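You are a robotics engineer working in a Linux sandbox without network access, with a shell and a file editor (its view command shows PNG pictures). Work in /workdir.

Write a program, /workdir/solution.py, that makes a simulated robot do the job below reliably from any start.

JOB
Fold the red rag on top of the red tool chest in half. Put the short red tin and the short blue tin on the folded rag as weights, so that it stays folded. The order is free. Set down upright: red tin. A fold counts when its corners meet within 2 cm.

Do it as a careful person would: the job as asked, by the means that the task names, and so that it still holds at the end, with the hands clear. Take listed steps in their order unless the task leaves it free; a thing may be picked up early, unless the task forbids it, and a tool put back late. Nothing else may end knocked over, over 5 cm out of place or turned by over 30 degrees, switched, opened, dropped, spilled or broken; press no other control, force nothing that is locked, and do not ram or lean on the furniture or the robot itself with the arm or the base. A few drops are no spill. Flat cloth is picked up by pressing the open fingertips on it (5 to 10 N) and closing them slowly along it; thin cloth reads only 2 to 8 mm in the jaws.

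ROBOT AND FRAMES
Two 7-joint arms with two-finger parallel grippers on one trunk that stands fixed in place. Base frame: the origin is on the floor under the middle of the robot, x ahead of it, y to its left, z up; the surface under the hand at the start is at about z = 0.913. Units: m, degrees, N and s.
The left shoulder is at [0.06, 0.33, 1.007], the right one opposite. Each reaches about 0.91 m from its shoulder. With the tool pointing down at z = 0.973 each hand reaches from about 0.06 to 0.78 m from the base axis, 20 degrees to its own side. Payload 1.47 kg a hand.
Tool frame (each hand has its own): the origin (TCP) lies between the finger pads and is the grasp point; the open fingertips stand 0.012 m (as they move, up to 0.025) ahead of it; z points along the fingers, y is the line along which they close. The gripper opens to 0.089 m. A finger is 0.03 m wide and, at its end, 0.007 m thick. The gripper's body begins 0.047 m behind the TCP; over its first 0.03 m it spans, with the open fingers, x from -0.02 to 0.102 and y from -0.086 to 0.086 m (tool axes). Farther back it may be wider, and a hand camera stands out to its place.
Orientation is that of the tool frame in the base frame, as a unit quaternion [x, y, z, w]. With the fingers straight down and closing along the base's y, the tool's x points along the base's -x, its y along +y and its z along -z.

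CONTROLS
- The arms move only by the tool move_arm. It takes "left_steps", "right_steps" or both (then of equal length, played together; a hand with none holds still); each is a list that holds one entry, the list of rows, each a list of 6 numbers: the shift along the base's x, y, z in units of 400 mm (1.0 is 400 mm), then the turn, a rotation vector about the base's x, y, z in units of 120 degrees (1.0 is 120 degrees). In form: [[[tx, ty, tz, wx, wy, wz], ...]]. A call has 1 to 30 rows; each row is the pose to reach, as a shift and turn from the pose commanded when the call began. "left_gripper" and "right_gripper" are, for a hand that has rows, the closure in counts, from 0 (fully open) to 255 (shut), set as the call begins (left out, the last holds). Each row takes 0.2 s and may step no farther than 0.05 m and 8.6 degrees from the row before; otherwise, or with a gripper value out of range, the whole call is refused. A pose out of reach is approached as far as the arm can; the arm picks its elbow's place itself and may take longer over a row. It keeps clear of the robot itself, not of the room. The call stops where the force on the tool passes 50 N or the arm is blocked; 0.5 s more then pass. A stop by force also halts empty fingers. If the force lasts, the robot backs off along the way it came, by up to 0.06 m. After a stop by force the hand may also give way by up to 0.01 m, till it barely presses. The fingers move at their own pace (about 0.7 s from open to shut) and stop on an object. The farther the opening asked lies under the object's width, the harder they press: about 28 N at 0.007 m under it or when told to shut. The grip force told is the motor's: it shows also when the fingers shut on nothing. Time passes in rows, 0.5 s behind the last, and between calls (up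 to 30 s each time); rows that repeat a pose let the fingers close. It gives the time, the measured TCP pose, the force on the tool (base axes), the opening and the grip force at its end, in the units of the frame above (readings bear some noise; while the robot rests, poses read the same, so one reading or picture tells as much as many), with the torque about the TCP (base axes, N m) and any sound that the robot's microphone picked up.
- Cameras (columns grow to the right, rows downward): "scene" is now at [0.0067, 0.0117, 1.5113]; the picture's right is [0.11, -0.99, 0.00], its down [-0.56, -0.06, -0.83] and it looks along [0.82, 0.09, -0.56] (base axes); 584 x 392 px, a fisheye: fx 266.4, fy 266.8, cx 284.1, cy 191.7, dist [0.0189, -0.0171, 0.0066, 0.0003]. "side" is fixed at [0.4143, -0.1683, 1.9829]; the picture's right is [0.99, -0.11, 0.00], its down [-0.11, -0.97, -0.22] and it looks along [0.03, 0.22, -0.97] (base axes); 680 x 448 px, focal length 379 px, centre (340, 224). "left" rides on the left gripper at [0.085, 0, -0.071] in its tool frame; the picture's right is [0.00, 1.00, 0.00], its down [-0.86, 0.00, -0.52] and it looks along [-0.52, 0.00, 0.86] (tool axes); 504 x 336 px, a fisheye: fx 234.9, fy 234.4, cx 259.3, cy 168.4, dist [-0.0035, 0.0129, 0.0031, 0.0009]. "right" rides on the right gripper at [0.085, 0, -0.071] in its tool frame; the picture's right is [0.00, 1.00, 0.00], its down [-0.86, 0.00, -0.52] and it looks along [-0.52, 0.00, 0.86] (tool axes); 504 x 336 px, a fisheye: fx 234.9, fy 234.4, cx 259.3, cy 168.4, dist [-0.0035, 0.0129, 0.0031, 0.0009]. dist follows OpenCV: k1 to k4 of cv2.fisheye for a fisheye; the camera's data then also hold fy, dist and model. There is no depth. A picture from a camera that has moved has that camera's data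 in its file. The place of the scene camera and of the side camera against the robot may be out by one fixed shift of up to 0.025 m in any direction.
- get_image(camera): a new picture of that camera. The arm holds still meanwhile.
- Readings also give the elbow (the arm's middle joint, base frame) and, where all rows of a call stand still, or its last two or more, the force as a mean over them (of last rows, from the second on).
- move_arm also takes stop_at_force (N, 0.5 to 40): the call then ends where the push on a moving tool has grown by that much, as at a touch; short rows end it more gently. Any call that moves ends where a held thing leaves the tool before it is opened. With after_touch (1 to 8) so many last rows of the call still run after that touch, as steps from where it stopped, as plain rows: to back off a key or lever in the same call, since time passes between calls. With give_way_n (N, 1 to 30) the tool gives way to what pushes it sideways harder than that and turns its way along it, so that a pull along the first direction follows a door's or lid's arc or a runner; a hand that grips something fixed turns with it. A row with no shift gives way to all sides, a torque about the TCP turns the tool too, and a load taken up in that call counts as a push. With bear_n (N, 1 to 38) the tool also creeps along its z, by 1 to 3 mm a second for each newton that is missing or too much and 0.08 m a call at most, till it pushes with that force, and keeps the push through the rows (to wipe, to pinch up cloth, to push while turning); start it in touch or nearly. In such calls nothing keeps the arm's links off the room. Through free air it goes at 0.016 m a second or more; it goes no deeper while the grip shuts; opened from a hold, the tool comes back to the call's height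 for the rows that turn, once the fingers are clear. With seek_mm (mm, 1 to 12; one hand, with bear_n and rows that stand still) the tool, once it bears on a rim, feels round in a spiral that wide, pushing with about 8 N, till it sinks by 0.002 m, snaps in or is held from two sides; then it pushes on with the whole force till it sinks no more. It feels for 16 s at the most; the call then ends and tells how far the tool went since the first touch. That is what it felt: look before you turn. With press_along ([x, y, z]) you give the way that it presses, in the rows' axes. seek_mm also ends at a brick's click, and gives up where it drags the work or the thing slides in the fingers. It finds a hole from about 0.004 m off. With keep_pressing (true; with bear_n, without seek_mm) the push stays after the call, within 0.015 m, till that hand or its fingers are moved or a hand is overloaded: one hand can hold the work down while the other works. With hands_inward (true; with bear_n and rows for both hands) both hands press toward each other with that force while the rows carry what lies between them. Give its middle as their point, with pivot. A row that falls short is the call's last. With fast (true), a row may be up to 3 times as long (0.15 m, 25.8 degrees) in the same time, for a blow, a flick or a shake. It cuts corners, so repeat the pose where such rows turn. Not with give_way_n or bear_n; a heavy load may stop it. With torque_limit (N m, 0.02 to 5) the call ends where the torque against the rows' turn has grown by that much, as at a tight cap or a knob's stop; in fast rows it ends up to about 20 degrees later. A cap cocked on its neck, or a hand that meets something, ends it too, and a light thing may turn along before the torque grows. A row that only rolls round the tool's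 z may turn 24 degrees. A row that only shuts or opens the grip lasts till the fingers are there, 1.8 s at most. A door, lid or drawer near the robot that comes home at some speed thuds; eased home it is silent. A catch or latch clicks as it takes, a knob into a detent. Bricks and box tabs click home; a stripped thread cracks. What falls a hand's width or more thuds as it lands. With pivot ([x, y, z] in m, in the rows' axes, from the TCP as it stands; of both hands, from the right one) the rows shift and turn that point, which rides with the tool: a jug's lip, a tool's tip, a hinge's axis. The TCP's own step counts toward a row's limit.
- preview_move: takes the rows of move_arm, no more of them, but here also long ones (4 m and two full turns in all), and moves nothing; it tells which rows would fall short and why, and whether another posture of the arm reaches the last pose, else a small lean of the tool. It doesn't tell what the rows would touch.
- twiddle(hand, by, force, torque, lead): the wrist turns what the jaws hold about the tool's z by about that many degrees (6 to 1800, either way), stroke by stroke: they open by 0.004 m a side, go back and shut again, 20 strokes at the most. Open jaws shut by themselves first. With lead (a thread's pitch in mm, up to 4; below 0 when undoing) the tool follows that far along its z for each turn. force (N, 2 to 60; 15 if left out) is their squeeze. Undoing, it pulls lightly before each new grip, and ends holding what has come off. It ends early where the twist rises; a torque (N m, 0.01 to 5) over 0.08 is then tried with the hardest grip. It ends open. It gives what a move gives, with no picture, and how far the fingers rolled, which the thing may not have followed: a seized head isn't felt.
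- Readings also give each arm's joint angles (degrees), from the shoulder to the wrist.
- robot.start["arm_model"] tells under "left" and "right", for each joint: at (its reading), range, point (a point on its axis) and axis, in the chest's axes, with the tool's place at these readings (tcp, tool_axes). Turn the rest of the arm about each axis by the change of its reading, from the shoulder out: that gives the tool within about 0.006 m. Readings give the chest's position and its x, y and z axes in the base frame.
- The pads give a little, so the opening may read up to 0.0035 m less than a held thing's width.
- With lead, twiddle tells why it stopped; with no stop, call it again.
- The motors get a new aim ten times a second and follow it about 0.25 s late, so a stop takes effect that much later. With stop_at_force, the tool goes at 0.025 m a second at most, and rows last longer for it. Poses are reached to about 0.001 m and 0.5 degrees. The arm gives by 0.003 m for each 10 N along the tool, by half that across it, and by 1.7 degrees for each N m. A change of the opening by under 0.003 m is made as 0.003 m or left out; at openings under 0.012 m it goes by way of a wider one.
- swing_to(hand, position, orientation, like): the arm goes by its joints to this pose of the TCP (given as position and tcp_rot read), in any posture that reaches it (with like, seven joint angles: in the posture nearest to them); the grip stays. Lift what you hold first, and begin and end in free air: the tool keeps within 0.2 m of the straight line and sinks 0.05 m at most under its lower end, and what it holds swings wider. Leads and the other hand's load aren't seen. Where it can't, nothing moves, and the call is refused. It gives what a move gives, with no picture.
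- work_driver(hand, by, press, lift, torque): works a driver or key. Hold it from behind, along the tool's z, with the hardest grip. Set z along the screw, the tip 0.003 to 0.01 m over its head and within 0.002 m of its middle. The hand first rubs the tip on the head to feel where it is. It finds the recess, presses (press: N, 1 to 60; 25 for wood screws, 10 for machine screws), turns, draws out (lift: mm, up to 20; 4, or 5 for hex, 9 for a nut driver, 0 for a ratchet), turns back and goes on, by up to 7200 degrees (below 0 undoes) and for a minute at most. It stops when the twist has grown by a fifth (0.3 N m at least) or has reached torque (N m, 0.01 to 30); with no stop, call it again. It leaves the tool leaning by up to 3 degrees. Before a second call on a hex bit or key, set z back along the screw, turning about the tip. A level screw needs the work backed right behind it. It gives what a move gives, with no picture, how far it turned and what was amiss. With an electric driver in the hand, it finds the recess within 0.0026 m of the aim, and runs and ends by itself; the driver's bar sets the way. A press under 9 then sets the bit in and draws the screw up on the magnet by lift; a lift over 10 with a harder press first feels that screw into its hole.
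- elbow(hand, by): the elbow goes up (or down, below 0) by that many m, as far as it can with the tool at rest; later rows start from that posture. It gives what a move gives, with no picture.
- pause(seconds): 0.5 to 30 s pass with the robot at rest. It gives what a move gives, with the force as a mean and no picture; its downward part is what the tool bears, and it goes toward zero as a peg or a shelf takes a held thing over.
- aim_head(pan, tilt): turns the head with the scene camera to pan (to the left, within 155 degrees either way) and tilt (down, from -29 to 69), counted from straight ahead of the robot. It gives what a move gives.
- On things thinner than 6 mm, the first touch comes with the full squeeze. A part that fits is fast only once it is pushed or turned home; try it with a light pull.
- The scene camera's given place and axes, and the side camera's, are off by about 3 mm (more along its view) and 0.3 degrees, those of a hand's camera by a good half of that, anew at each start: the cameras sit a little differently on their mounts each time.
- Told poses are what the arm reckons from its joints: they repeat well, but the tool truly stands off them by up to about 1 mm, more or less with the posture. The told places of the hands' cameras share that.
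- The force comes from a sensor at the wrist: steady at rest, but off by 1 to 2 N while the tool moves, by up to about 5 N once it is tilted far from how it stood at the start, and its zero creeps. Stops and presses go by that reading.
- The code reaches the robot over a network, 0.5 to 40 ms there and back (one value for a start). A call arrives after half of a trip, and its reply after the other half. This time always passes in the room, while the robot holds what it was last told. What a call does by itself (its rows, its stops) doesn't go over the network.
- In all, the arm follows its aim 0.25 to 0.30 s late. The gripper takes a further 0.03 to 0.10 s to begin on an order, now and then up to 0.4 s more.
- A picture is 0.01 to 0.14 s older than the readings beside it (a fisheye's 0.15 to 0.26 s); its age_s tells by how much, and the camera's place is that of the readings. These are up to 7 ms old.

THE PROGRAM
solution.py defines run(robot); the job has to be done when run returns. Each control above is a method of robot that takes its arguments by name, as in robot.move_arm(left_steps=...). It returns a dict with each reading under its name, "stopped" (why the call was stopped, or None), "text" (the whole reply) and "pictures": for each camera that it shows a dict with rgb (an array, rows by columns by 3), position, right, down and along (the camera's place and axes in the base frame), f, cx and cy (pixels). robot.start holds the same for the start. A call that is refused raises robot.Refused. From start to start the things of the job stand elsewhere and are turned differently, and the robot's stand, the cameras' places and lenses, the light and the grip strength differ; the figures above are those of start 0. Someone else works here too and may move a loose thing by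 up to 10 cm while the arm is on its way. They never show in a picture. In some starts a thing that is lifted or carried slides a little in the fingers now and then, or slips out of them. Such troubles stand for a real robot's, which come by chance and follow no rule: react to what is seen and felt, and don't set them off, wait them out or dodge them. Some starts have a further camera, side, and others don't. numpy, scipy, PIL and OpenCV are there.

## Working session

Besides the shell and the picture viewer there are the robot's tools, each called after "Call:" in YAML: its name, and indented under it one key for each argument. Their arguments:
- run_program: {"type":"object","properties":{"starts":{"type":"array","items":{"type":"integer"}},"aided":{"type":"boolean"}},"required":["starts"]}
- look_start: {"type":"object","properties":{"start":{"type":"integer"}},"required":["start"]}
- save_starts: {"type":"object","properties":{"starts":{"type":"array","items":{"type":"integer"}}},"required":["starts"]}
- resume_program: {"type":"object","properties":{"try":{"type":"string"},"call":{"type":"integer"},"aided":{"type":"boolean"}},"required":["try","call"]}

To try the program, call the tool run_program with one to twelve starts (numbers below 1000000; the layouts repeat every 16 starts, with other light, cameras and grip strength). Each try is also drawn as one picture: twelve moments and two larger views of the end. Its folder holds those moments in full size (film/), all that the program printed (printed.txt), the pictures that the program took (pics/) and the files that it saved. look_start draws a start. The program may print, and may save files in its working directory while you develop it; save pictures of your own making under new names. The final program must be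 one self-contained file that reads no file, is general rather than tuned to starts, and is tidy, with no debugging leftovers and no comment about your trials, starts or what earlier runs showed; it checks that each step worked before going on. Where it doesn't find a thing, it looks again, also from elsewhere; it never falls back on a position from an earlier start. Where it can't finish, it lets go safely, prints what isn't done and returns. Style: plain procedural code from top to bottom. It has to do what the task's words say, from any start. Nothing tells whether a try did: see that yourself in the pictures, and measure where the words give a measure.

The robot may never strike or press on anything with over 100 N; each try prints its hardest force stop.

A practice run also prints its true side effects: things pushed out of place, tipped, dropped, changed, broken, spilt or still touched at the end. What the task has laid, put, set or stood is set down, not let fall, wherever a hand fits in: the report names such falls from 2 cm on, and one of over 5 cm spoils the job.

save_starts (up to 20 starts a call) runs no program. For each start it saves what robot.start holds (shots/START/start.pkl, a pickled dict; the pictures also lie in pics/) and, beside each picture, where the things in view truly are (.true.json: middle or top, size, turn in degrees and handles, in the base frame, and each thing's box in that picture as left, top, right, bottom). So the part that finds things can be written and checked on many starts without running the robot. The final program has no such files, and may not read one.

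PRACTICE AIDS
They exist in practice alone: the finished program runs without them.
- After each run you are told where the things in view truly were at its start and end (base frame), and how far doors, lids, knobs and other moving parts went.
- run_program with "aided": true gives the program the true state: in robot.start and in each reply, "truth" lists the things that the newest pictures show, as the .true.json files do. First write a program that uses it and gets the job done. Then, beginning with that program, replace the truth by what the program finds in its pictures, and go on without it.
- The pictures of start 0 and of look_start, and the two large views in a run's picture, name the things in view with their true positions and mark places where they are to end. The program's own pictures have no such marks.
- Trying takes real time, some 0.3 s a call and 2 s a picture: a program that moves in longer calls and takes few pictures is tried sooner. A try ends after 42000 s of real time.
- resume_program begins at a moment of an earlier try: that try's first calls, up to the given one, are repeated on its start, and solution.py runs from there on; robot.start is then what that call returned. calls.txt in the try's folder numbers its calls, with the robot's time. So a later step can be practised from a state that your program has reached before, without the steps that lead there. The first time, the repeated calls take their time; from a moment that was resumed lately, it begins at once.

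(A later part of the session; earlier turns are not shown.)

View /workdir/my/b.png

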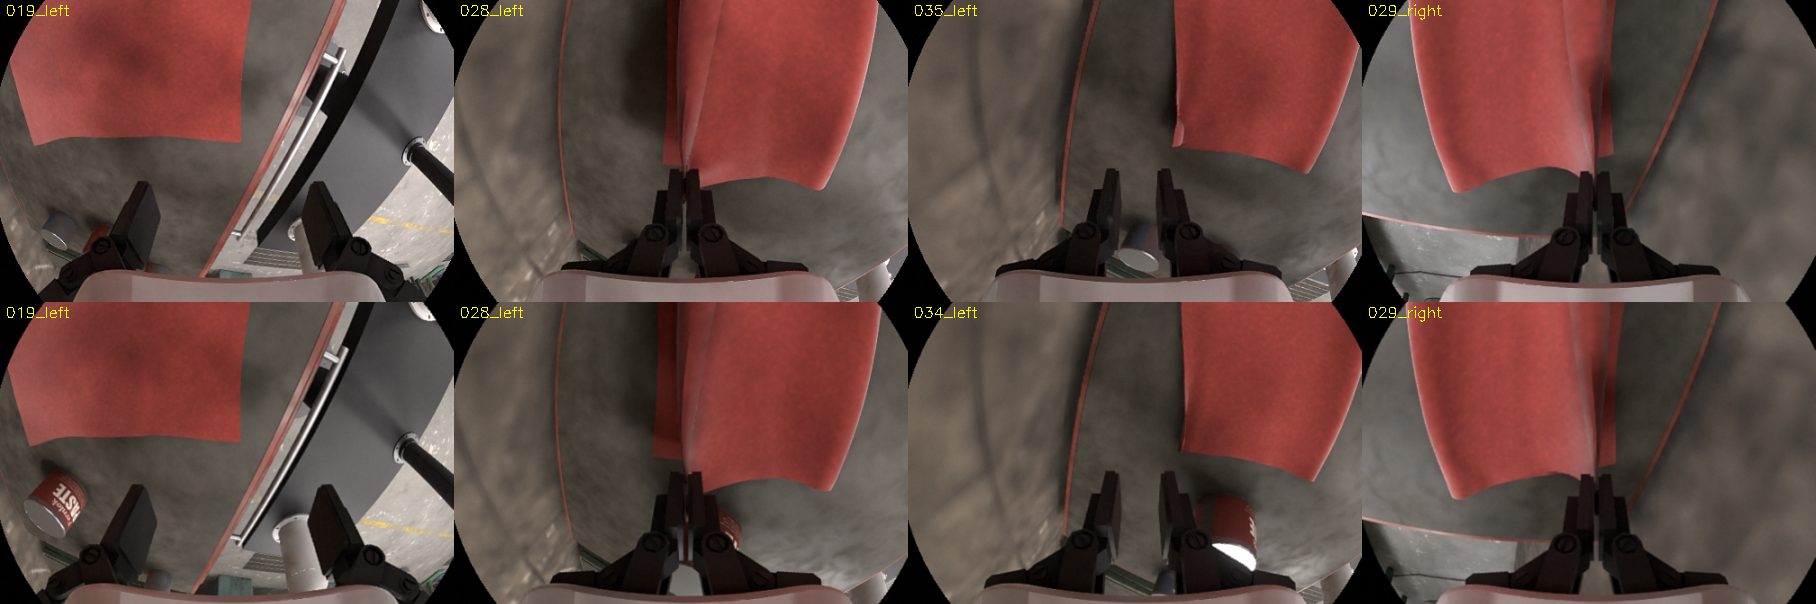

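```bash
cd /workdir && cat mk.sh && wc -l src/*.py && cat src/a_head.py src/b_pictures.py src/c_rag.py
```

```text
#!/bin/bash
# mk.sh [extra dev files]
cd /workdir; python3 - "$@" <<'P'
import sys,glob
s='\n\n'.join(open(f).read() for f in sorted(glob.glob('src/*.py')))
open('solution.py','w').write(s+''.join(open('dev/'+a).read() for a in sys.argv[1:]))
P
   55 src/a_head.py
   97 src/b_pictures.py
   84 src/c_rag.py
  134 src/d_tins.py
  140 src/e_arms.py
   60 src/f_look.py
   65 src/g_fold.py
  121 src/h_carry.py
   73 src/i_run.py
  829 total
"""Fold the red rag on the red tool chest in half and weigh it down with the red and the blue tin."""
from types import SimpleNamespace

import cv2
import numpy as np
from scipy import ndimage
from scipy.spatial.transform import Rotation

X, Y, Z = np.eye(3)
HANDS = ("left", "right")
SIDE = {"left": 1, "right": -1}
SHOULDER = {hand: np.array([0.06, SIDE[hand] * 0.33, 1.007]) for hand in HANDS}
PARKED = {hand: np.array([0.33, SIDE[hand] * 0.36, 1.17, SIDE[hand] * 35, 0, 0]) for hand in HANDS}
DOWN = Rotation.from_quat([0, 1, 0, 0])
OPEN = 0.089

TOP_Z = 0.913                           # height of the chest's top
TOP_HALF = np.array([0.222, 0.352])     # half depth and half width of its red border
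TIN_SIZE = {"red": (0.034, 0.070), "blue": (0.029, 0.050), "grey": (0.024, 0.060)}   # radius, height
RED_LABEL = ((-0.41, 0.41, 110, 0.0), (-0.37, -0.17, 62, 0.3),       # field and lines of print: from, to (in
             (-0.14, 0.19, 50, 0.85), (0.21, 0.34, 38, 0.55))        # tin heights), half angle, paleness
CLOTH = 0.002                           # thickness of the rag
WEIGHTS = ("red", "blue")
WALL = 0.03                             # room between the chest's back edge and the wall
WALL_TOOLS = (0.36, 0.04)               # tools on the wall hang down to this height over the top, and this far in
PINCH = 0.033                           # opening that sets one finger on the rag's edge and one beside it
FLAP = 0.012                            # a released corner springs this far beyond the fingertips
HOVER = 0.085                           # the hand waits this far above a grip
CARRY = 0.044                           # carrying height: a tin that slips gets free and is not dragged along
STEPS = 12                              # moves and retries before giving up


class Setback(Exception):
    """A step did not work; the job goes on from a fresh look."""


def unit(v):
    return v / (np.linalg.norm(v, axis=-1, keepdims=True) + 1e-12)


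def heading(degrees):
    a = np.radians(degrees)
    return np.stack([np.cos(a), np.sin(a), np.zeros_like(a)], -1)


def bearing(v):
    return np.degrees(np.arctan2(v[..., 1], v[..., 0]))


def flat_distance(a, b):
    return np.linalg.norm((a - b)[..., :2], axis=-1)


def grid(*ranges):
    return np.stack(np.meshgrid(*ranges, indexing="ij"), -1).reshape(-1, len(ranges))
# ---------------------------------------------------------------- pictures

def project(view, points):
    """Pixels at which the view shows points of the base frame."""
    c = (points - view.position) @ view.axes.T
    across = np.hypot(c[..., 0], c[..., 1]) + 1e-9
    if view.dist is None:
        scale = 1 / np.maximum(c[..., 2], 1e-6)
    else:
        angle = np.arctan2(across, c[..., 2])
        scale = angle * np.polyval([*view.dist[::-1], 1], angle * angle) / across
    return view.centre + view.focal * c[..., :2] * scale[..., None]


def sample(image, pixels, smooth=True):
    """Values of an image at any array of pixels; zero outside of it."""
    flat = pixels.reshape(-1, 2).astype(np.float32)
    rows = np.pad(flat, ((0, -len(flat) % 1024), (0, 0))).reshape(-1, 1024, 2)
    values = cv2.remap(image, rows, None, cv2.INTER_LINEAR if smooth else cv2.INTER_NEAREST)
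    return values.reshape(-1, *image.shape[2:])[:len(flat)].reshape(pixels.shape[:-1] + image.shape[2:])


def tip_reach(gap):
    """How far the fingertips stand ahead of the TCP; they swing forward as they shut."""
    return np.sqrt(0.055 ** 2 - (gap / 2 - 0.009) ** 2) - 0.030


def finger_boxes(gap):
    """Pads and links of both fingers as (x, y, z) spans in the tool frame."""
    g, tip = gap / 2, tip_reach(gap)
    one = [((-0.016, 0.016), (g, g + 0.008), (tip - 0.020, tip)),
           ((-0.016, 0.016), (g, g + 0.014), (tip - 0.040, tip - 0.020)),
           ((-0.016, 0.016), (g, g + 0.034), (tip - 0.066, tip - 0.040))]
    return one + [(x, (-y[1], -y[0]), z) for x, y, z in one]


def make_view(picture, camera, readings):
    """A picture with its geometry, the pixels free of the fingers, its edge field and its redness."""
    rgb = np.asarray(picture["rgb"], np.float32)
    view = SimpleNamespace(
        position=np.array(picture["position"]),
        axes=np.array([picture["right"], picture["down"], picture["along"]]),
        focal=np.array([picture["f"], picture.get("fy", picture["f"])]),
        centre=np.array([picture["cx"], picture["cy"]]) - 0.5,
        dist=picture["dist"] if picture.get("model") == "fisheye" else None,
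        rgb=rgb)

    dark, _ = ndimage.label(cv2.blur(rgb.max(2), (5, 5)) < 14)
    hidden = np.isin(dark, [k for k in dark[[0, 0, -1, -1], [0, -1, 0, -1]] if k]).astype(np.uint8)
    for hand in HANDS:
        turn = Rotation.from_quat(readings[hand + "_tcp_rot"])
        body = ((-0.04, 0.04), (-0.07, 0.07), (-0.09, -0.066)) if hand == camera else \
               ((-0.04, 0.11), (-0.05, 0.05), (-0.25, -0.047))
        for box in finger_boxes(readings[hand + "_finger_gap"]) + [body]:
            points = turn.apply(grid(*[np.linspace(*span, 5) for span in box])) + readings[hand + "_position"]
            points = points[unit(points - view.position) @ view.axes[2] > 0.1]
            if len(points):
                cv2.fillConvexPoly(hidden, cv2.convexHull(project(view, points).round().astype(np.int32)), 1)
    view.free = cv2.erode(1 - hidden, np.ones((9, 9), np.uint8), borderValue=0).astype(np.float32)

    # Edge field: the direction of the gradient, doubled, with a length that saturates above the grain.
    log = np.log(rgb + 20)
    layers = [(log.mean(2), 1.0, 1.0), (log[..., 2] - log[..., 1], 1.6, 3.0), (log[..., 0] - log[..., 1], 1.6, 1.5)]
    gx, gy = (np.stack([gain * ndimage.gaussian_filter(layer, blur, order=order) for layer, blur, gain in layers])
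              for order in ((0, 1), (1, 0)))
    power = (gx * gx + gy * gy).sum(0)
    floor = 3 * np.median(power[view.free > 0]) + 0.3 * ndimage.gaussian_filter(power, 3)
    view.edges = np.dstack([(gx * gx - gy * gy).sum(0) / (power + floor), 2 * (gx * gy).sum(0) / (power + floor),
                            np.ones_like(power)]) * view.free[..., None]

    # Redness: 1 on red things whatever their shade, a half on their outline, 0 on the grey mat.
    excess = ndimage.gaussian_filter(rgb[..., 0] - 1.1 * rgb[..., 1], 0.7)
    view.redness = np.clip(excess / np.maximum(ndimage.maximum_filter(excess, 7), 24), 0, 1)
    return view


def edge_support(view, points, spans):
    """For short pieces of outline: pixels of matching edge along each, and pixels of each that are in sight."""
    pixels = project(view, points)
    du, dv = np.moveaxis(project(view, points + 0.1 * spans) - pixels, -1, 0) * 10
    length = np.hypot(du, dv) + 1e-9
    field = sample(view.edges, pixels)
    return (field[..., 0] * (dv * dv - du * du) - field[..., 1] * 2 * du * dv) / length, field[..., 2] * length


def climb(score, start, steps, rounds=3):
    """Local maximum of a score that rates many parameter rows at once, on ever finer grids."""
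    offsets = grid(*[[0, -s, s] for s in steps])
    best = np.array(start, float)
    for level in range(rounds):
        for _ in range(6):
            trials = best + offsets / 2 ** level
            values = score(trials)
            best = trials[values.argmax()]
            if values.argmax() == 0:
                break
    return best, values.max()
# ---------------------------------------------------------------- finding the chest and the rag

def redness_at(views, points):
    """Redness at points, near views counting most; NaN where no view shows them."""
    total, weight = np.zeros((2, *points.shape[:-1]))
    for view in views:
        pixels = project(view, points)
        share = sample(view.free, pixels) / np.linalg.norm(points - view.position, axis=-1) ** 6
        total += share * sample(view.redness, pixels)
        weight += share
    return total / np.where(weight > 0, weight, np.nan)


def patch(centre, yaw, half, step):
    """Level lattice of points round a centre."""
    a, b = (np.arange(-h, h, step) for h in half)
    return centre + a[:, None, None] * heading(yaw) + b[:, None] * heading(yaw + 90)


def find_top(views):
    """Centre and turn of the chest's top, from the red border round its grey mat."""
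    step = 0.003
    points = patch(np.array([0.55, 0, TOP_Z]), 0, (0.5, 0.85), step)
    redness = np.nan_to_num(redness_at(views, points)).astype(np.float32)
    offsets = patch(np.zeros(3), 0, TOP_HALF + 0.11, step)
    best = None
    for yaw in np.arange(-20, 20.1, 1):
        outside = np.maximum(np.abs(offsets @ heading(yaw)) - TOP_HALF[0],
                             np.abs(offsets @ heading(yaw + 90)) - TOP_HALF[1])
        border, mat = np.abs(outside) < 0.003, np.abs(outside + 0.012) < 0.005
        match = cv2.matchTemplate(redness, np.float32(border / border.sum() - mat / mat.sum()), cv2.TM_CCORR)
        if best is None or match.max() > best.score:
            corner = points[np.unravel_index(match.argmax(), match.shape)]
            best = SimpleNamespace(centre=corner - offsets[0, 0], yaw=yaw, score=match.max())
    return best if best.score > 0.2 else None


def on_top(top, points):
    """Coordinates on the chest's top: toward its back, toward its left."""
    return (points - top.centre) @ heading(np.array([top.yaw, top.yaw + 90])).T


def red_outline(views, centre, yaw, half, step):
    """The edge points in sight and the area of the largest broad red patch in a level rectangle."""
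    points = patch(centre, yaw, half, step)
    redness = redness_at(views, points)
    disc = cv2.getStructuringElement(cv2.MORPH_ELLIPSE, (2 * round(0.005 / step) + 1,) * 2)
    red = cv2.morphologyEx(np.uint8(redness > 0.5), cv2.MORPH_OPEN, disc)
    contours, _ = cv2.findContours(red, cv2.RETR_EXTERNAL, cv2.CHAIN_APPROX_NONE)
    if not contours:
        return np.zeros((0, 3)), 0
    contour = max(contours, key=cv2.contourArea)
    columns, rows = contour[:, 0].T
    unseen = ndimage.binary_dilation(np.isnan(redness), iterations=2, border_value=1)
    return points[rows, columns][~unseen[rows, columns]], cv2.contourArea(contour) * step ** 2


def find_rag(views, top):
    """The four corners of the rag's outline, anticlockwise, and its area."""
    outline, area = red_outline(views, top.centre + CLOTH * Z, top.yaw, TOP_HALF - 0.003, 0.001)
    if area < 0.02 or len(outline) < 100:
        return None
    yaw = cv2.minAreaRect(np.float32(outline[:, :2] * 1000))[2]
    corners = outline[(outline @ heading(yaw + 45 + 90 * np.arange(4)).T).argmax(0)]
    return SimpleNamespace(corners=corners, area=area)


def sharpen_corner(view, guess, sides):
    """A corner of the rag from close by, where lines fitted to its two edges cross; sides point along these."""
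    outline, _ = red_outline([view], guess, 0, (0.055, 0.055), 0.0005)
    if len(outline) < 40:
        return None
    local = (outline - guess) @ np.transpose(sides)
    corner = local[local.sum(1).argmin()]
    for _ in range(2):
        lines = []
        for k in (0, 1):
            along, across = (local - corner)[:, k], (local - corner)[:, 1 - k]
            near = (along > 0.005) & (along < 0.03) & (np.abs(across) < 0.5 * along)
            if near.sum() < 16:
                return None
            lines.append(np.polyfit(along[near], across[near], 1))
        corner = corner + np.linalg.solve([[-lines[0][0], 1], [1, -lines[1][0]]], [lines[0][1], lines[1][1]])
    return guess + corner @ sides
```

```bash
cd /workdir && cat src/d_tins.py src/e_arms.py
```

```text
# ---------------------------------------------------------------- finding the tins

def outline_score(views, centres, axes, radius, height, pieces=32):
    """How well the outlines of cylinders lie on edges of the views: 0 by chance, up to 1."""
    first = unit(np.cross(axes, np.where(np.abs(axes[:, 2:]) > 0.9, X, Z)))
    second = np.cross(axes, first)
    angles = np.arange(pieces)[:, None] * 2 * np.pi / pieces
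    radial = first[:, None] * np.cos(angles) + second[:, None] * np.sin(angles)
    around = np.cross(axes[:, None], radial) * 2 * np.pi * radius / pieces
    levels = (np.arange(pieces // 4)[:, None] + 0.5) / (pieces // 4) - 0.5
    support, seen = np.zeros((2, len(centres)))
    for view in views:
        eye = view.position - centres
        along = (eye * axes).sum(1, keepdims=True)
        facing = (radial * eye[:, None]).sum(2) > radius
        parts = [((centres + end * height / 2 * axes)[:, None] + radius * radial, around,
                  facing | (end * along > height / 2)) for end in (1, -1)]
        out = eye - along * axes
        cosine = radius / np.maximum(np.linalg.norm(out, axis=1, keepdims=True), radius)
        for flank in (1, -1):
            normal = unit(out) * cosine + flank * np.cross(axes, unit(out)) * np.sqrt(1 - cosine ** 2)
            parts.append(((centres + radius * normal)[:, None] + height * levels * axes[:, None],
                          axes[:, None] * height / len(levels), cosine < 1))
        for points, spans, shown in parts:
            matching, length = edge_support(view, points, spans)
            support += (matching * shown).sum(1)
            seen += (length * shown).sum(1)
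    return support / (seen + 60)


def fit_tins(views, name, guesses, count):
    """The best few fits of a tin, from guesses (x, y) for standing or (x, y, turn) for lying."""
    radius, height = TIN_SIZE[name]
    lying = guesses.shape[1] == 3
    rest = TOP_Z + (radius if lying else height / 2)

    def axes(rows):
        return heading(rows[:, 3]) if lying else np.tile(Z, (len(rows), 1))

    def score(rows, pieces=32):
        return outline_score(views, rows[:, :3], axes(rows), radius, height, pieces) - ((rows[:, 2] - rest) / 0.03) ** 2

    rows = np.insert(guesses, 2, rest, axis=1)
    coarse = np.concatenate([score(part, 16) for part in np.array_split(rows, len(rows) // 2000 + 1)])
    fits = []
    for _ in range(count):
        seed = rows[coarse.argmax()]
        coarse[flat_distance(rows[:, :3], seed[:3]) < 0.008] = -1
        best, value = climb(score, seed, [0.002, 0.002, 0.002, 5][:len(seed)])
        fits.append(SimpleNamespace(name=name, radius=radius, height=height, lying=lying, score=value,
                                    centre=np.array([*best[:2], rest]), axis=axes(best[None])[0]))
    return sorted(fits, key=lambda tin: -tin.score)


def tin_surface(tin, levels, pieces):
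    """Points and normals on a tin's side, level by level from its foot to its lid."""
    first = unit(np.cross(tin.axis, Z if tin.lying else X))
    angles = np.arange(pieces)[:, None] * 2 * np.pi / pieces
    normals = first * np.cos(angles) + np.cross(tin.axis, first) * np.sin(angles)
    heights = np.linspace(-0.5, 0.5, levels)[:, None, None] * tin.height
    return tin.centre + heights * tin.axis + tin.radius * normals, normals


def unroll(view, tin):
    """Colours of a tin's side, and how squarely the view shows each point."""
    points, normals = tin_surface(tin, 71, 120)
    pixels = project(view, points)
    facing = (unit(view.position - points) * normals).sum(-1)
    return sample(view.rgb, pixels) + 5, np.clip(facing - 0.25, 0, 1) * sample(view.free, pixels)


def label_share(views, tin):
    """Share of a tin's side, as far as it is in sight, that has the colour by which it is named."""
    rgb, weight = (np.array(part)[:, 10:-10] for part in zip(*[unroll(view, tin) for view in views]))
    r, g, b = np.moveaxis(rgb, -1, 0)
    red, blue = r > 1.6 * g, (b > 1.2 * r) & (b > 1.08 * g)
    return (weight * {"red": red, "blue": blue, "grey": 0.15 * ~(red | blue)}[tin.name]).sum() / (weight.sum() + 1e-9)


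def lid_evidence(view, tin):
    """Above 0 where the red label reads the right way up along the tin's axis, below 0 where upside down."""
    rgb, weight = unroll(view, tin)
    if weight.sum() < 100:
        return 0
    weight /= weight.sum()
    paleness = np.clip(rgb[..., 1] / rgb[..., 0], 0, 1)
    paleness -= (weight * paleness).sum()
    heights, angles = np.linspace(-0.5, 0.5, 71)[:, None], np.abs(np.arange(-180, 180, 3))
    label = np.ones_like(weight)
    for low, high, half_angle, value in RED_LABEL:
        label[(heights > low) & (heights < high) & (angles < half_angle)] = value
    label = ndimage.gaussian_filter(label, 1.2)

    def best_match(pattern):
        trials = np.array([np.roll(pattern, shift, (0, 1)) for shift in grid(range(-5, 6), range(120))])
        trials -= (weight * trials).sum((1, 2), keepdims=True)
        spread = np.sqrt((weight * trials ** 2).sum((1, 2)) * (weight * paleness ** 2).sum())
        return ((weight * trials * paleness).sum((1, 2)) / (spread + 0.01)).max()

    return best_match(label) - best_match(label[::-1])


def refit_tin(views, tin):
    """The best fit close to where a tin was last seen, with its lid end kept."""
    near = np.arange(-0.012, 0.0121, 0.003)
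    turns = [bearing(tin.axis) + np.array([-10, 0, 10])] if tin.lying else []
    fit = fit_tins(views, tin.name, grid(tin.centre[0] + near, tin.centre[1] + near, *turns), 2)[0]
    fit.axis = fit.axis * np.sign(fit.axis @ tin.axis)
    return fit


def find_tins(views, top):
    """Search the whole top for the tins: standing first, and lying for a weight that was not found so."""
    standing = patch(top.centre, top.yaw, TOP_HALF - 0.005, 0.005)[..., :2].reshape(-1, 2)
    lying = np.array([[*spot, turn] for spot in standing for turn in range(90, 270, 15)])
    tins = {}
    for guesses, names, enough in ((standing, TIN_SIZE, 0.37), (lying, WEIGHTS, 0.44)):
        fits = [tin for name in names if name not in tins for tin in fit_tins(views, name, guesses, 6)]
        for tin in fits:
            tin.score += 0.3 * min(label_share(views, tin), 0.3)
        for tin in sorted(fits, key=lambda tin: -tin.score):
            apart = all(flat_distance(tin.centre, other.centre) > 0.045 for other in tins.values())
            if tin.name not in tins and apart and tin.score > enough:
                tins[tin.name] = tin
    return tins


def blank_out(view, tins):
    """Take the tins out of what the view shows of the top."""
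    for tin in tins:
        points = tin_surface(tin, 2, 24)[0].reshape(-1, 3)
        if unit(tin.centre - view.position) @ view.axes[2] > 0.2:
            pixels = project(view, tin.centre + 1.12 * (points - tin.centre))
            cv2.fillConvexPoly(view.free, cv2.convexHull(pixels.round().astype(np.int32)), 0)
# ---------------------------------------------------------------- moving the arms
# A pose is (x, y, z, yaw, lean, roll). At zero angles the fingers point down and the camera is on the robot's side;
# lean tips the fingers toward the yaw's heading and roll to its left. Yaw is not wrapped: it follows the wrist.

def axes_of(poses):
    """The tool's axes, as columns, at any array of poses."""
    turns = Rotation.from_euler("ZYX", poses[..., 3:].reshape(-1, 3) * [1, -1, 1], degrees=True) * DOWN
    return turns.as_matrix().reshape(*poses.shape[:-1], 3, 3)


def pointing_at(point, distance, yaw, lean=0, roll=0):
    """The pose that has a point this far ahead of its TCP."""
    pose = np.array([*point, yaw, lean, roll], float)
    return shifted(pose, -distance * axes_of(pose)[:, 2])


def shifted(poses, shifts):
    return poses + np.concatenate([shifts, np.zeros_like(shifts)], -1)


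def wrist_yaw(hand, point, twist):
    """The yaw of a hand at a point when its wrist is this far, 0 to 360 degrees, from its first stop."""
    return bearing(point - SHOULDER[hand]) + SIDE[hand] * twist


def nearest_turn(yaw, reference):
    return yaw + 360 * np.round((reference - yaw) / 360)


def pose_of(job, hand):
    position = np.array(job.now[hand + "_position"])
    yaw, pitch, roll = (Rotation.from_quat(job.now[hand + "_tcp_rot"]) * DOWN.inv()).as_euler("ZYX", degrees=True)
    yaw = nearest_turn(yaw, wrist_yaw(hand, position, job.now[hand + "_joint angles"][6] + 180))
    return np.array([*position, yaw, -pitch, roll])


def steps_to(job, hand, poses):
    """Poses as the rows of a call."""
    here = pose_of(job, hand)
    turns = Rotation.from_matrix(axes_of(poses) @ axes_of(here).T).as_rotvec(degrees=True)
    for k in range(1, len(turns)):
        if np.linalg.norm(turns[k] - turns[k - 1]) > 180:
            turns[k] -= 360 * unit(turns[k])
    return {hand + "_steps": [np.hstack([(poses[:, :3] - here[:3]) / 0.4, turns / 120]).tolist()]}


def play(job, rows, gap=None, **options):
    """Run rows of poses for one or both hands; returns why they were stopped, or None."""
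    count = len(next(iter(rows.values())))
    for part in np.array_split(np.arange(count), -(-count // 30)):
        for hand in rows:
            options.update(steps_to(job, hand, rows[hand][part]))
            if gap is not None:
                options[hand + "_gripper"] = int(round(255 * (1 - gap / OPEN)))
        job.now.update(job.robot.move_arm(**options))
        if job.now["stopped"]:
            break
    return job.now["stopped"]


def glide(job, paths, speed=0.2, **options):
    """Go through waypoints, easing in and out; returns why the move was stopped, or None."""
    tracks = {hand: np.vstack([pose_of(job, hand), path]) for hand, path in paths.items()}
    legs = np.diff(list(tracks.values()), axis=1)
    rows = np.maximum(np.linalg.norm(legs[..., :3], axis=-1) / (0.2 * speed), np.abs(legs[..., 3:]).sum(-1) / 7.5)
    clock = np.cumsum([0, *rows.max(0) + 1e-6])
    pace = np.array([0.4, 0.8, *np.ones(int(clock[-1])), 0.8, 0.4, 0])
    times = np.cumsum(pace) / pace.sum() * clock[-1]
    return play(job, {hand: np.transpose([np.interp(times, clock, column) for column in track.T])
                      for hand, track in tracks.items()}, **options)


def move(job, paths, speed=0.2, **options):
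    """Go through waypoints where nothing should be in the way."""
    stopped = glide(job, paths, speed, **options)
    if stopped:
        raise Setback(f"a move was stopped: {stopped}")


def hold_still(job, hands, rows, **options):
    return play(job, {hand: np.tile(pose_of(job, hand), (rows, 1)) for hand in hands}, **options)


def can_follow(job, hand, path):
    """Whether the arm could go through these waypoints from where it is."""
    track = np.vstack([pose_of(job, hand), path])
    clock = np.cumsum([0, *np.linalg.norm(np.diff(track, axis=0) * [1, 1, 1, 0.003, 0.003, 0.003], axis=1) + 1e-6])
    times = np.union1d(clock, np.linspace(0, clock[-1], 31 - len(path)))[1:]
    rows = np.transpose([np.interp(times, clock, column) for column in track.T])
    return not any("fall short" in key for key in job.robot.preview_move(**steps_to(job, hand, rows)))


def reach_margin(hand, poses):
    """How much farther the arm could stretch at these poses."""
    ahead = axes_of(poses)[..., 2]
    wrist = poses[..., :3] - 0.247 * ahead - SHOULDER[hand]
    return 0.64 - np.hypot((wrist * ahead).sum(-1), np.linalg.norm(np.cross(wrist, ahead), axis=-1) - 0.076)


def hand_points(gap):
    """Points all over the fingers, the gripper's body, its camera and the wrist, in the tool frame."""
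    boxes = [(box, 0.016) for box in finger_boxes(gap)] + [
        (((-0.022, 0.022), (-gap / 2 - 0.042, gap / 2 + 0.042), (-0.077, -0.047)), 0.03),
        (((0.068, 0.104), (-0.015, 0.015), (-0.10, -0.062)), 0.04),
        (((-0.06, 0.04), (-0.05, 0.05), (-0.15, -0.08)), 0.05),
        (((-0.034, 0.034), (-0.034, 0.034), (-0.29, -0.15)), 0.036)]
    return np.vstack([grid(*[np.linspace(a, b, int(np.ceil((b - a) / step)) + 1) for a, b in box])
                      for box, step in boxes])


def riding_on(poses, points):
    """Where points of the tool frame are at each pose."""
    return poses[..., None, :3] + points @ np.swapaxes(axes_of(poses), -1, -2)


def distance_to(tin, points):
    offset = points - tin.centre
    return np.maximum(np.abs(offset @ tin.axis) - tin.height / 2,
                      np.linalg.norm(np.cross(offset, tin.axis), axis=-1) - tin.radius)


def room_at(job, hand, poses, points, but=None):
    """Least room that points of the tool frame have at each pose, or the arm's reach to spare if that is less."""
    points = riding_on(poses, points)
    height, to_back = points[..., 2] - TOP_Z, TOP_HALF[0] - on_top(job.top, points)[..., 0]
    rooms = [height + 0.005, to_back + WALL, np.maximum(WALL_TOOLS[0] - height, to_back - WALL_TOOLS[1])]
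    rooms += [distance_to(tin, points) for tin in job.tins.values() if tin.name != but]
    return np.minimum(np.min(rooms, axis=(0, -1)), reach_margin(hand, poses))


def way_to(job, hand, pose):
    """Waypoints to a pose for an empty hand, bowed toward the robot as far as it takes to have room."""
    here, points = pose_of(job, hand), hand_points(OPEN)
    shares = np.linspace(0, 1, 13)[1:, None]
    ways = [shifted(here + shares * (pose - here), -bow * np.sin(np.pi * shares) * X) for bow in (0, 0.04, 0.08, 0.12)]
    return max(ways, key=lambda way: min(room_at(job, hand, way[:-1], points).min(), 0.02))


def park(job):
    move(job, {hand: way_to(job, hand, PARKED[hand]) for hand in HANDS})
```

```bash
cd /workdir && cat src/f_look.py src/g_fold.py
```

```text
# ---------------------------------------------------------------- looking

def look(job, camera):
    return make_view(job.robot.get_image(camera=camera)["pictures"][camera], camera, job.now)


def locate_chest(job):
    """Find the chest's top with the hands' cameras, failing that from higher up and with the head's."""
    job.top = find_top([look(job, hand) for hand in HANDS])
    for pan in (0, 25, -25):
        if job.top is None:
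            move(job, {hand: shifted(PARKED[hand], 0.06 * Z + (0.003 * pan - 0.15 * SIDE[hand]) * Y) for hand in HANDS})
            job.now.update(job.robot.aim_head(pan=pan, tilt=50))
            job.top = find_top([look(job, hand) for hand in HANDS]) or find_top([look(job, "scene")])
    if job.top is None:
        raise Setback("the red tool chest was not found")


def survey(job):
    """Pass both cameras over the whole top and note the tins and the rag; look from other sides if one is missing."""
    for twist, lean in ((25, 20), (70, 10), (170, -15)):
        views = []
        for back, left in ((-0.11, 0.09), (0.11, 0.09), (0.11, -0.09), (-0.11, -0.09)):
            poses = {}
            for hand in HANDS:
                spot = job.top.centre + back * heading(job.top.yaw) + (left + 0.16 * SIDE[hand]) * heading(job.top.yaw + 90)
                pose = pointing_at(spot, 0.19, wrist_yaw(hand, spot, twist), lean if back > 0 else 0)
                while room_at(job, hand, pose, hand_points(OPEN)) < 0.015 and pose[0] > 0.3:
                    pose = shifted(pose, -0.01 * X)
                poses[hand] = pose
            move(job, poses, gap=OPEN)
            views += [look(job, hand) for hand in HANDS]
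        job.tins = find_tins(views, job.top)
        for view in views:
            blank_out(view, job.tins.values())
        job.rag = find_rag(views, job.top)
        unseen = [f"the {name} tin" for name in WEIGHTS if name not in job.tins] + ["the rag"] * (job.rag is None)
        park(job)
        if not unseen:
            return
    raise Setback(" and ".join(unseen) + " could not be found")


def find_lid_end(job, tin):
    """Look at the red tin's label from all round until its print tells which end is the lid."""
    hand = min(HANDS, key=lambda hand: flat_distance(SHOULDER[hand], tin.centre))
    evidence = 0
    for yaw in wrist_yaw(hand, tin.centre, np.arange(20, 350, 45)):
        for lean in (35, 25, 15):
            way = way_to(job, hand, pointing_at(tin.centre, 0.10, yaw, lean))
            if room_at(job, hand, way, hand_points(OPEN)).min() > 0.01 and can_follow(job, hand, way):
                move(job, {hand: way}, gap=OPEN)
                view = look(job, hand)
                evidence += lid_evidence(view, refit_tin([view], tin))
                break
        if abs(evidence) > 0.07:
            break
    if evidence < -0.008:
        tin.axis = -tin.axis
    park(job)
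# ---------------------------------------------------------------- folding

def plan_fold(rag):
    """For each hand, the near corner that it takes, the far corner that it goes to and the way to the other hand."""
    corners = np.roll(rag.corners, -np.argmin((rag.corners + np.roll(rag.corners, -1, 0))[:, 0]), 0)
    onward = unit(corners[2] + corners[3] - corners[0] - corners[1])
    return SimpleNamespace(near=dict(zip(HANDS, corners[[0, 1]])), far=dict(zip(HANDS, corners[[3, 2]])),
                           onward=onward, inward={hand: SIDE[hand] * np.cross(onward, Z) for hand in HANDS})


def fold_poses(fold, shares, shifts=0 * Z):
    """Both hands' poses at these shares of the way: over a ridge that keeps the cloth slack, leaning ever more."""
    poses = {}
    for hand in HANDS:
        start, end = fold.near[hand] + 0.0065 * fold.onward, fold.far[hand] - FLAP * fold.onward + 0.02 * Z
        tips = [start + s * (end - start) + min(0.25 * s, 0.3 * (1 - s), 0.11) * Z for s in shares]
        poses[hand] = shifted(np.array([
            pointing_at(tip + 0.014 * fold.inward[hand], tip_reach(0.01), bearing(fold.onward) + 90 * SIDE[hand],
                        roll=-20 * SIDE[hand] * s) for tip, s in zip(tips, shares)]), shifts)
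    return poses


def leaving_poses(fold):
    """The way on and up that slips the opened fingers off the corners."""
    return fold_poses(fold, [1], 0.028 * fold.onward + np.array([0.02 * Z, 0.07 * Z]))


def hinders_fold(job, tin):
    fold = plan_fold(job.rag)
    poses = np.vstack([*fold_poses(fold, np.linspace(0, 1, 21)).values(), *leaving_poses(fold).values()])
    room = distance_to(tin, riding_on(poses, hand_points(PINCH))).min()
    return room < 0.004 or inside_rag(job.rag, tin.centre) > -tin.radius - 0.005


def fold_rag(job):
    """Pinch up the two near corners and lay them on the two far ones."""
    fold = plan_fold(job.rag)

    def check_pinch():
        if min(job.now[hand + "_finger_gap"] for hand in HANDS) < 0.0008:
            raise Setback("a corner of the rag is not in the fingers")

    move(job, fold_poses(fold, [0], 0.09 * Z), gap=OPEN)
    for hand in HANDS:
        corner = sharpen_corner(look(job, hand), fold.near[hand], [fold.onward, fold.inward[hand]])
        if corner is None or flat_distance(corner, fold.near[hand]) > 0.02:
            raise Setback("the rag is no longer where it was")
        fold.near[hand] = corner
    move(job, fold_poses(fold, [0], 0.005 * Z), 0.06, gap=PINCH)
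    hold_still(job, HANDS, 8, bear_n=7)
    hold_still(job, HANDS, 8, bear_n=7, gap=0)
    check_pinch()

    # The lower layer creeps over the mat, so its corners are measured again just before the end.
    move(job, fold_poses(fold, np.linspace(0.05, 0.9, 18)), 0.06)
    for hand in HANDS:
        corner = sharpen_corner(look(job, hand), fold.far[hand], [-fold.onward, fold.inward[hand]])
        if corner is not None:
            fold.far[hand] = corner
    move(job, fold_poses(fold, [1]), 0.06)
    check_pinch()
    hold_still(job, HANDS, 3, gap=0.022)
    move(job, leaving_poses(fold), 0.04)
    for hand in HANDS:
        sharpen_corner(look(job, hand), fold.far[hand], [-fold.onward, fold.inward[hand]])
```

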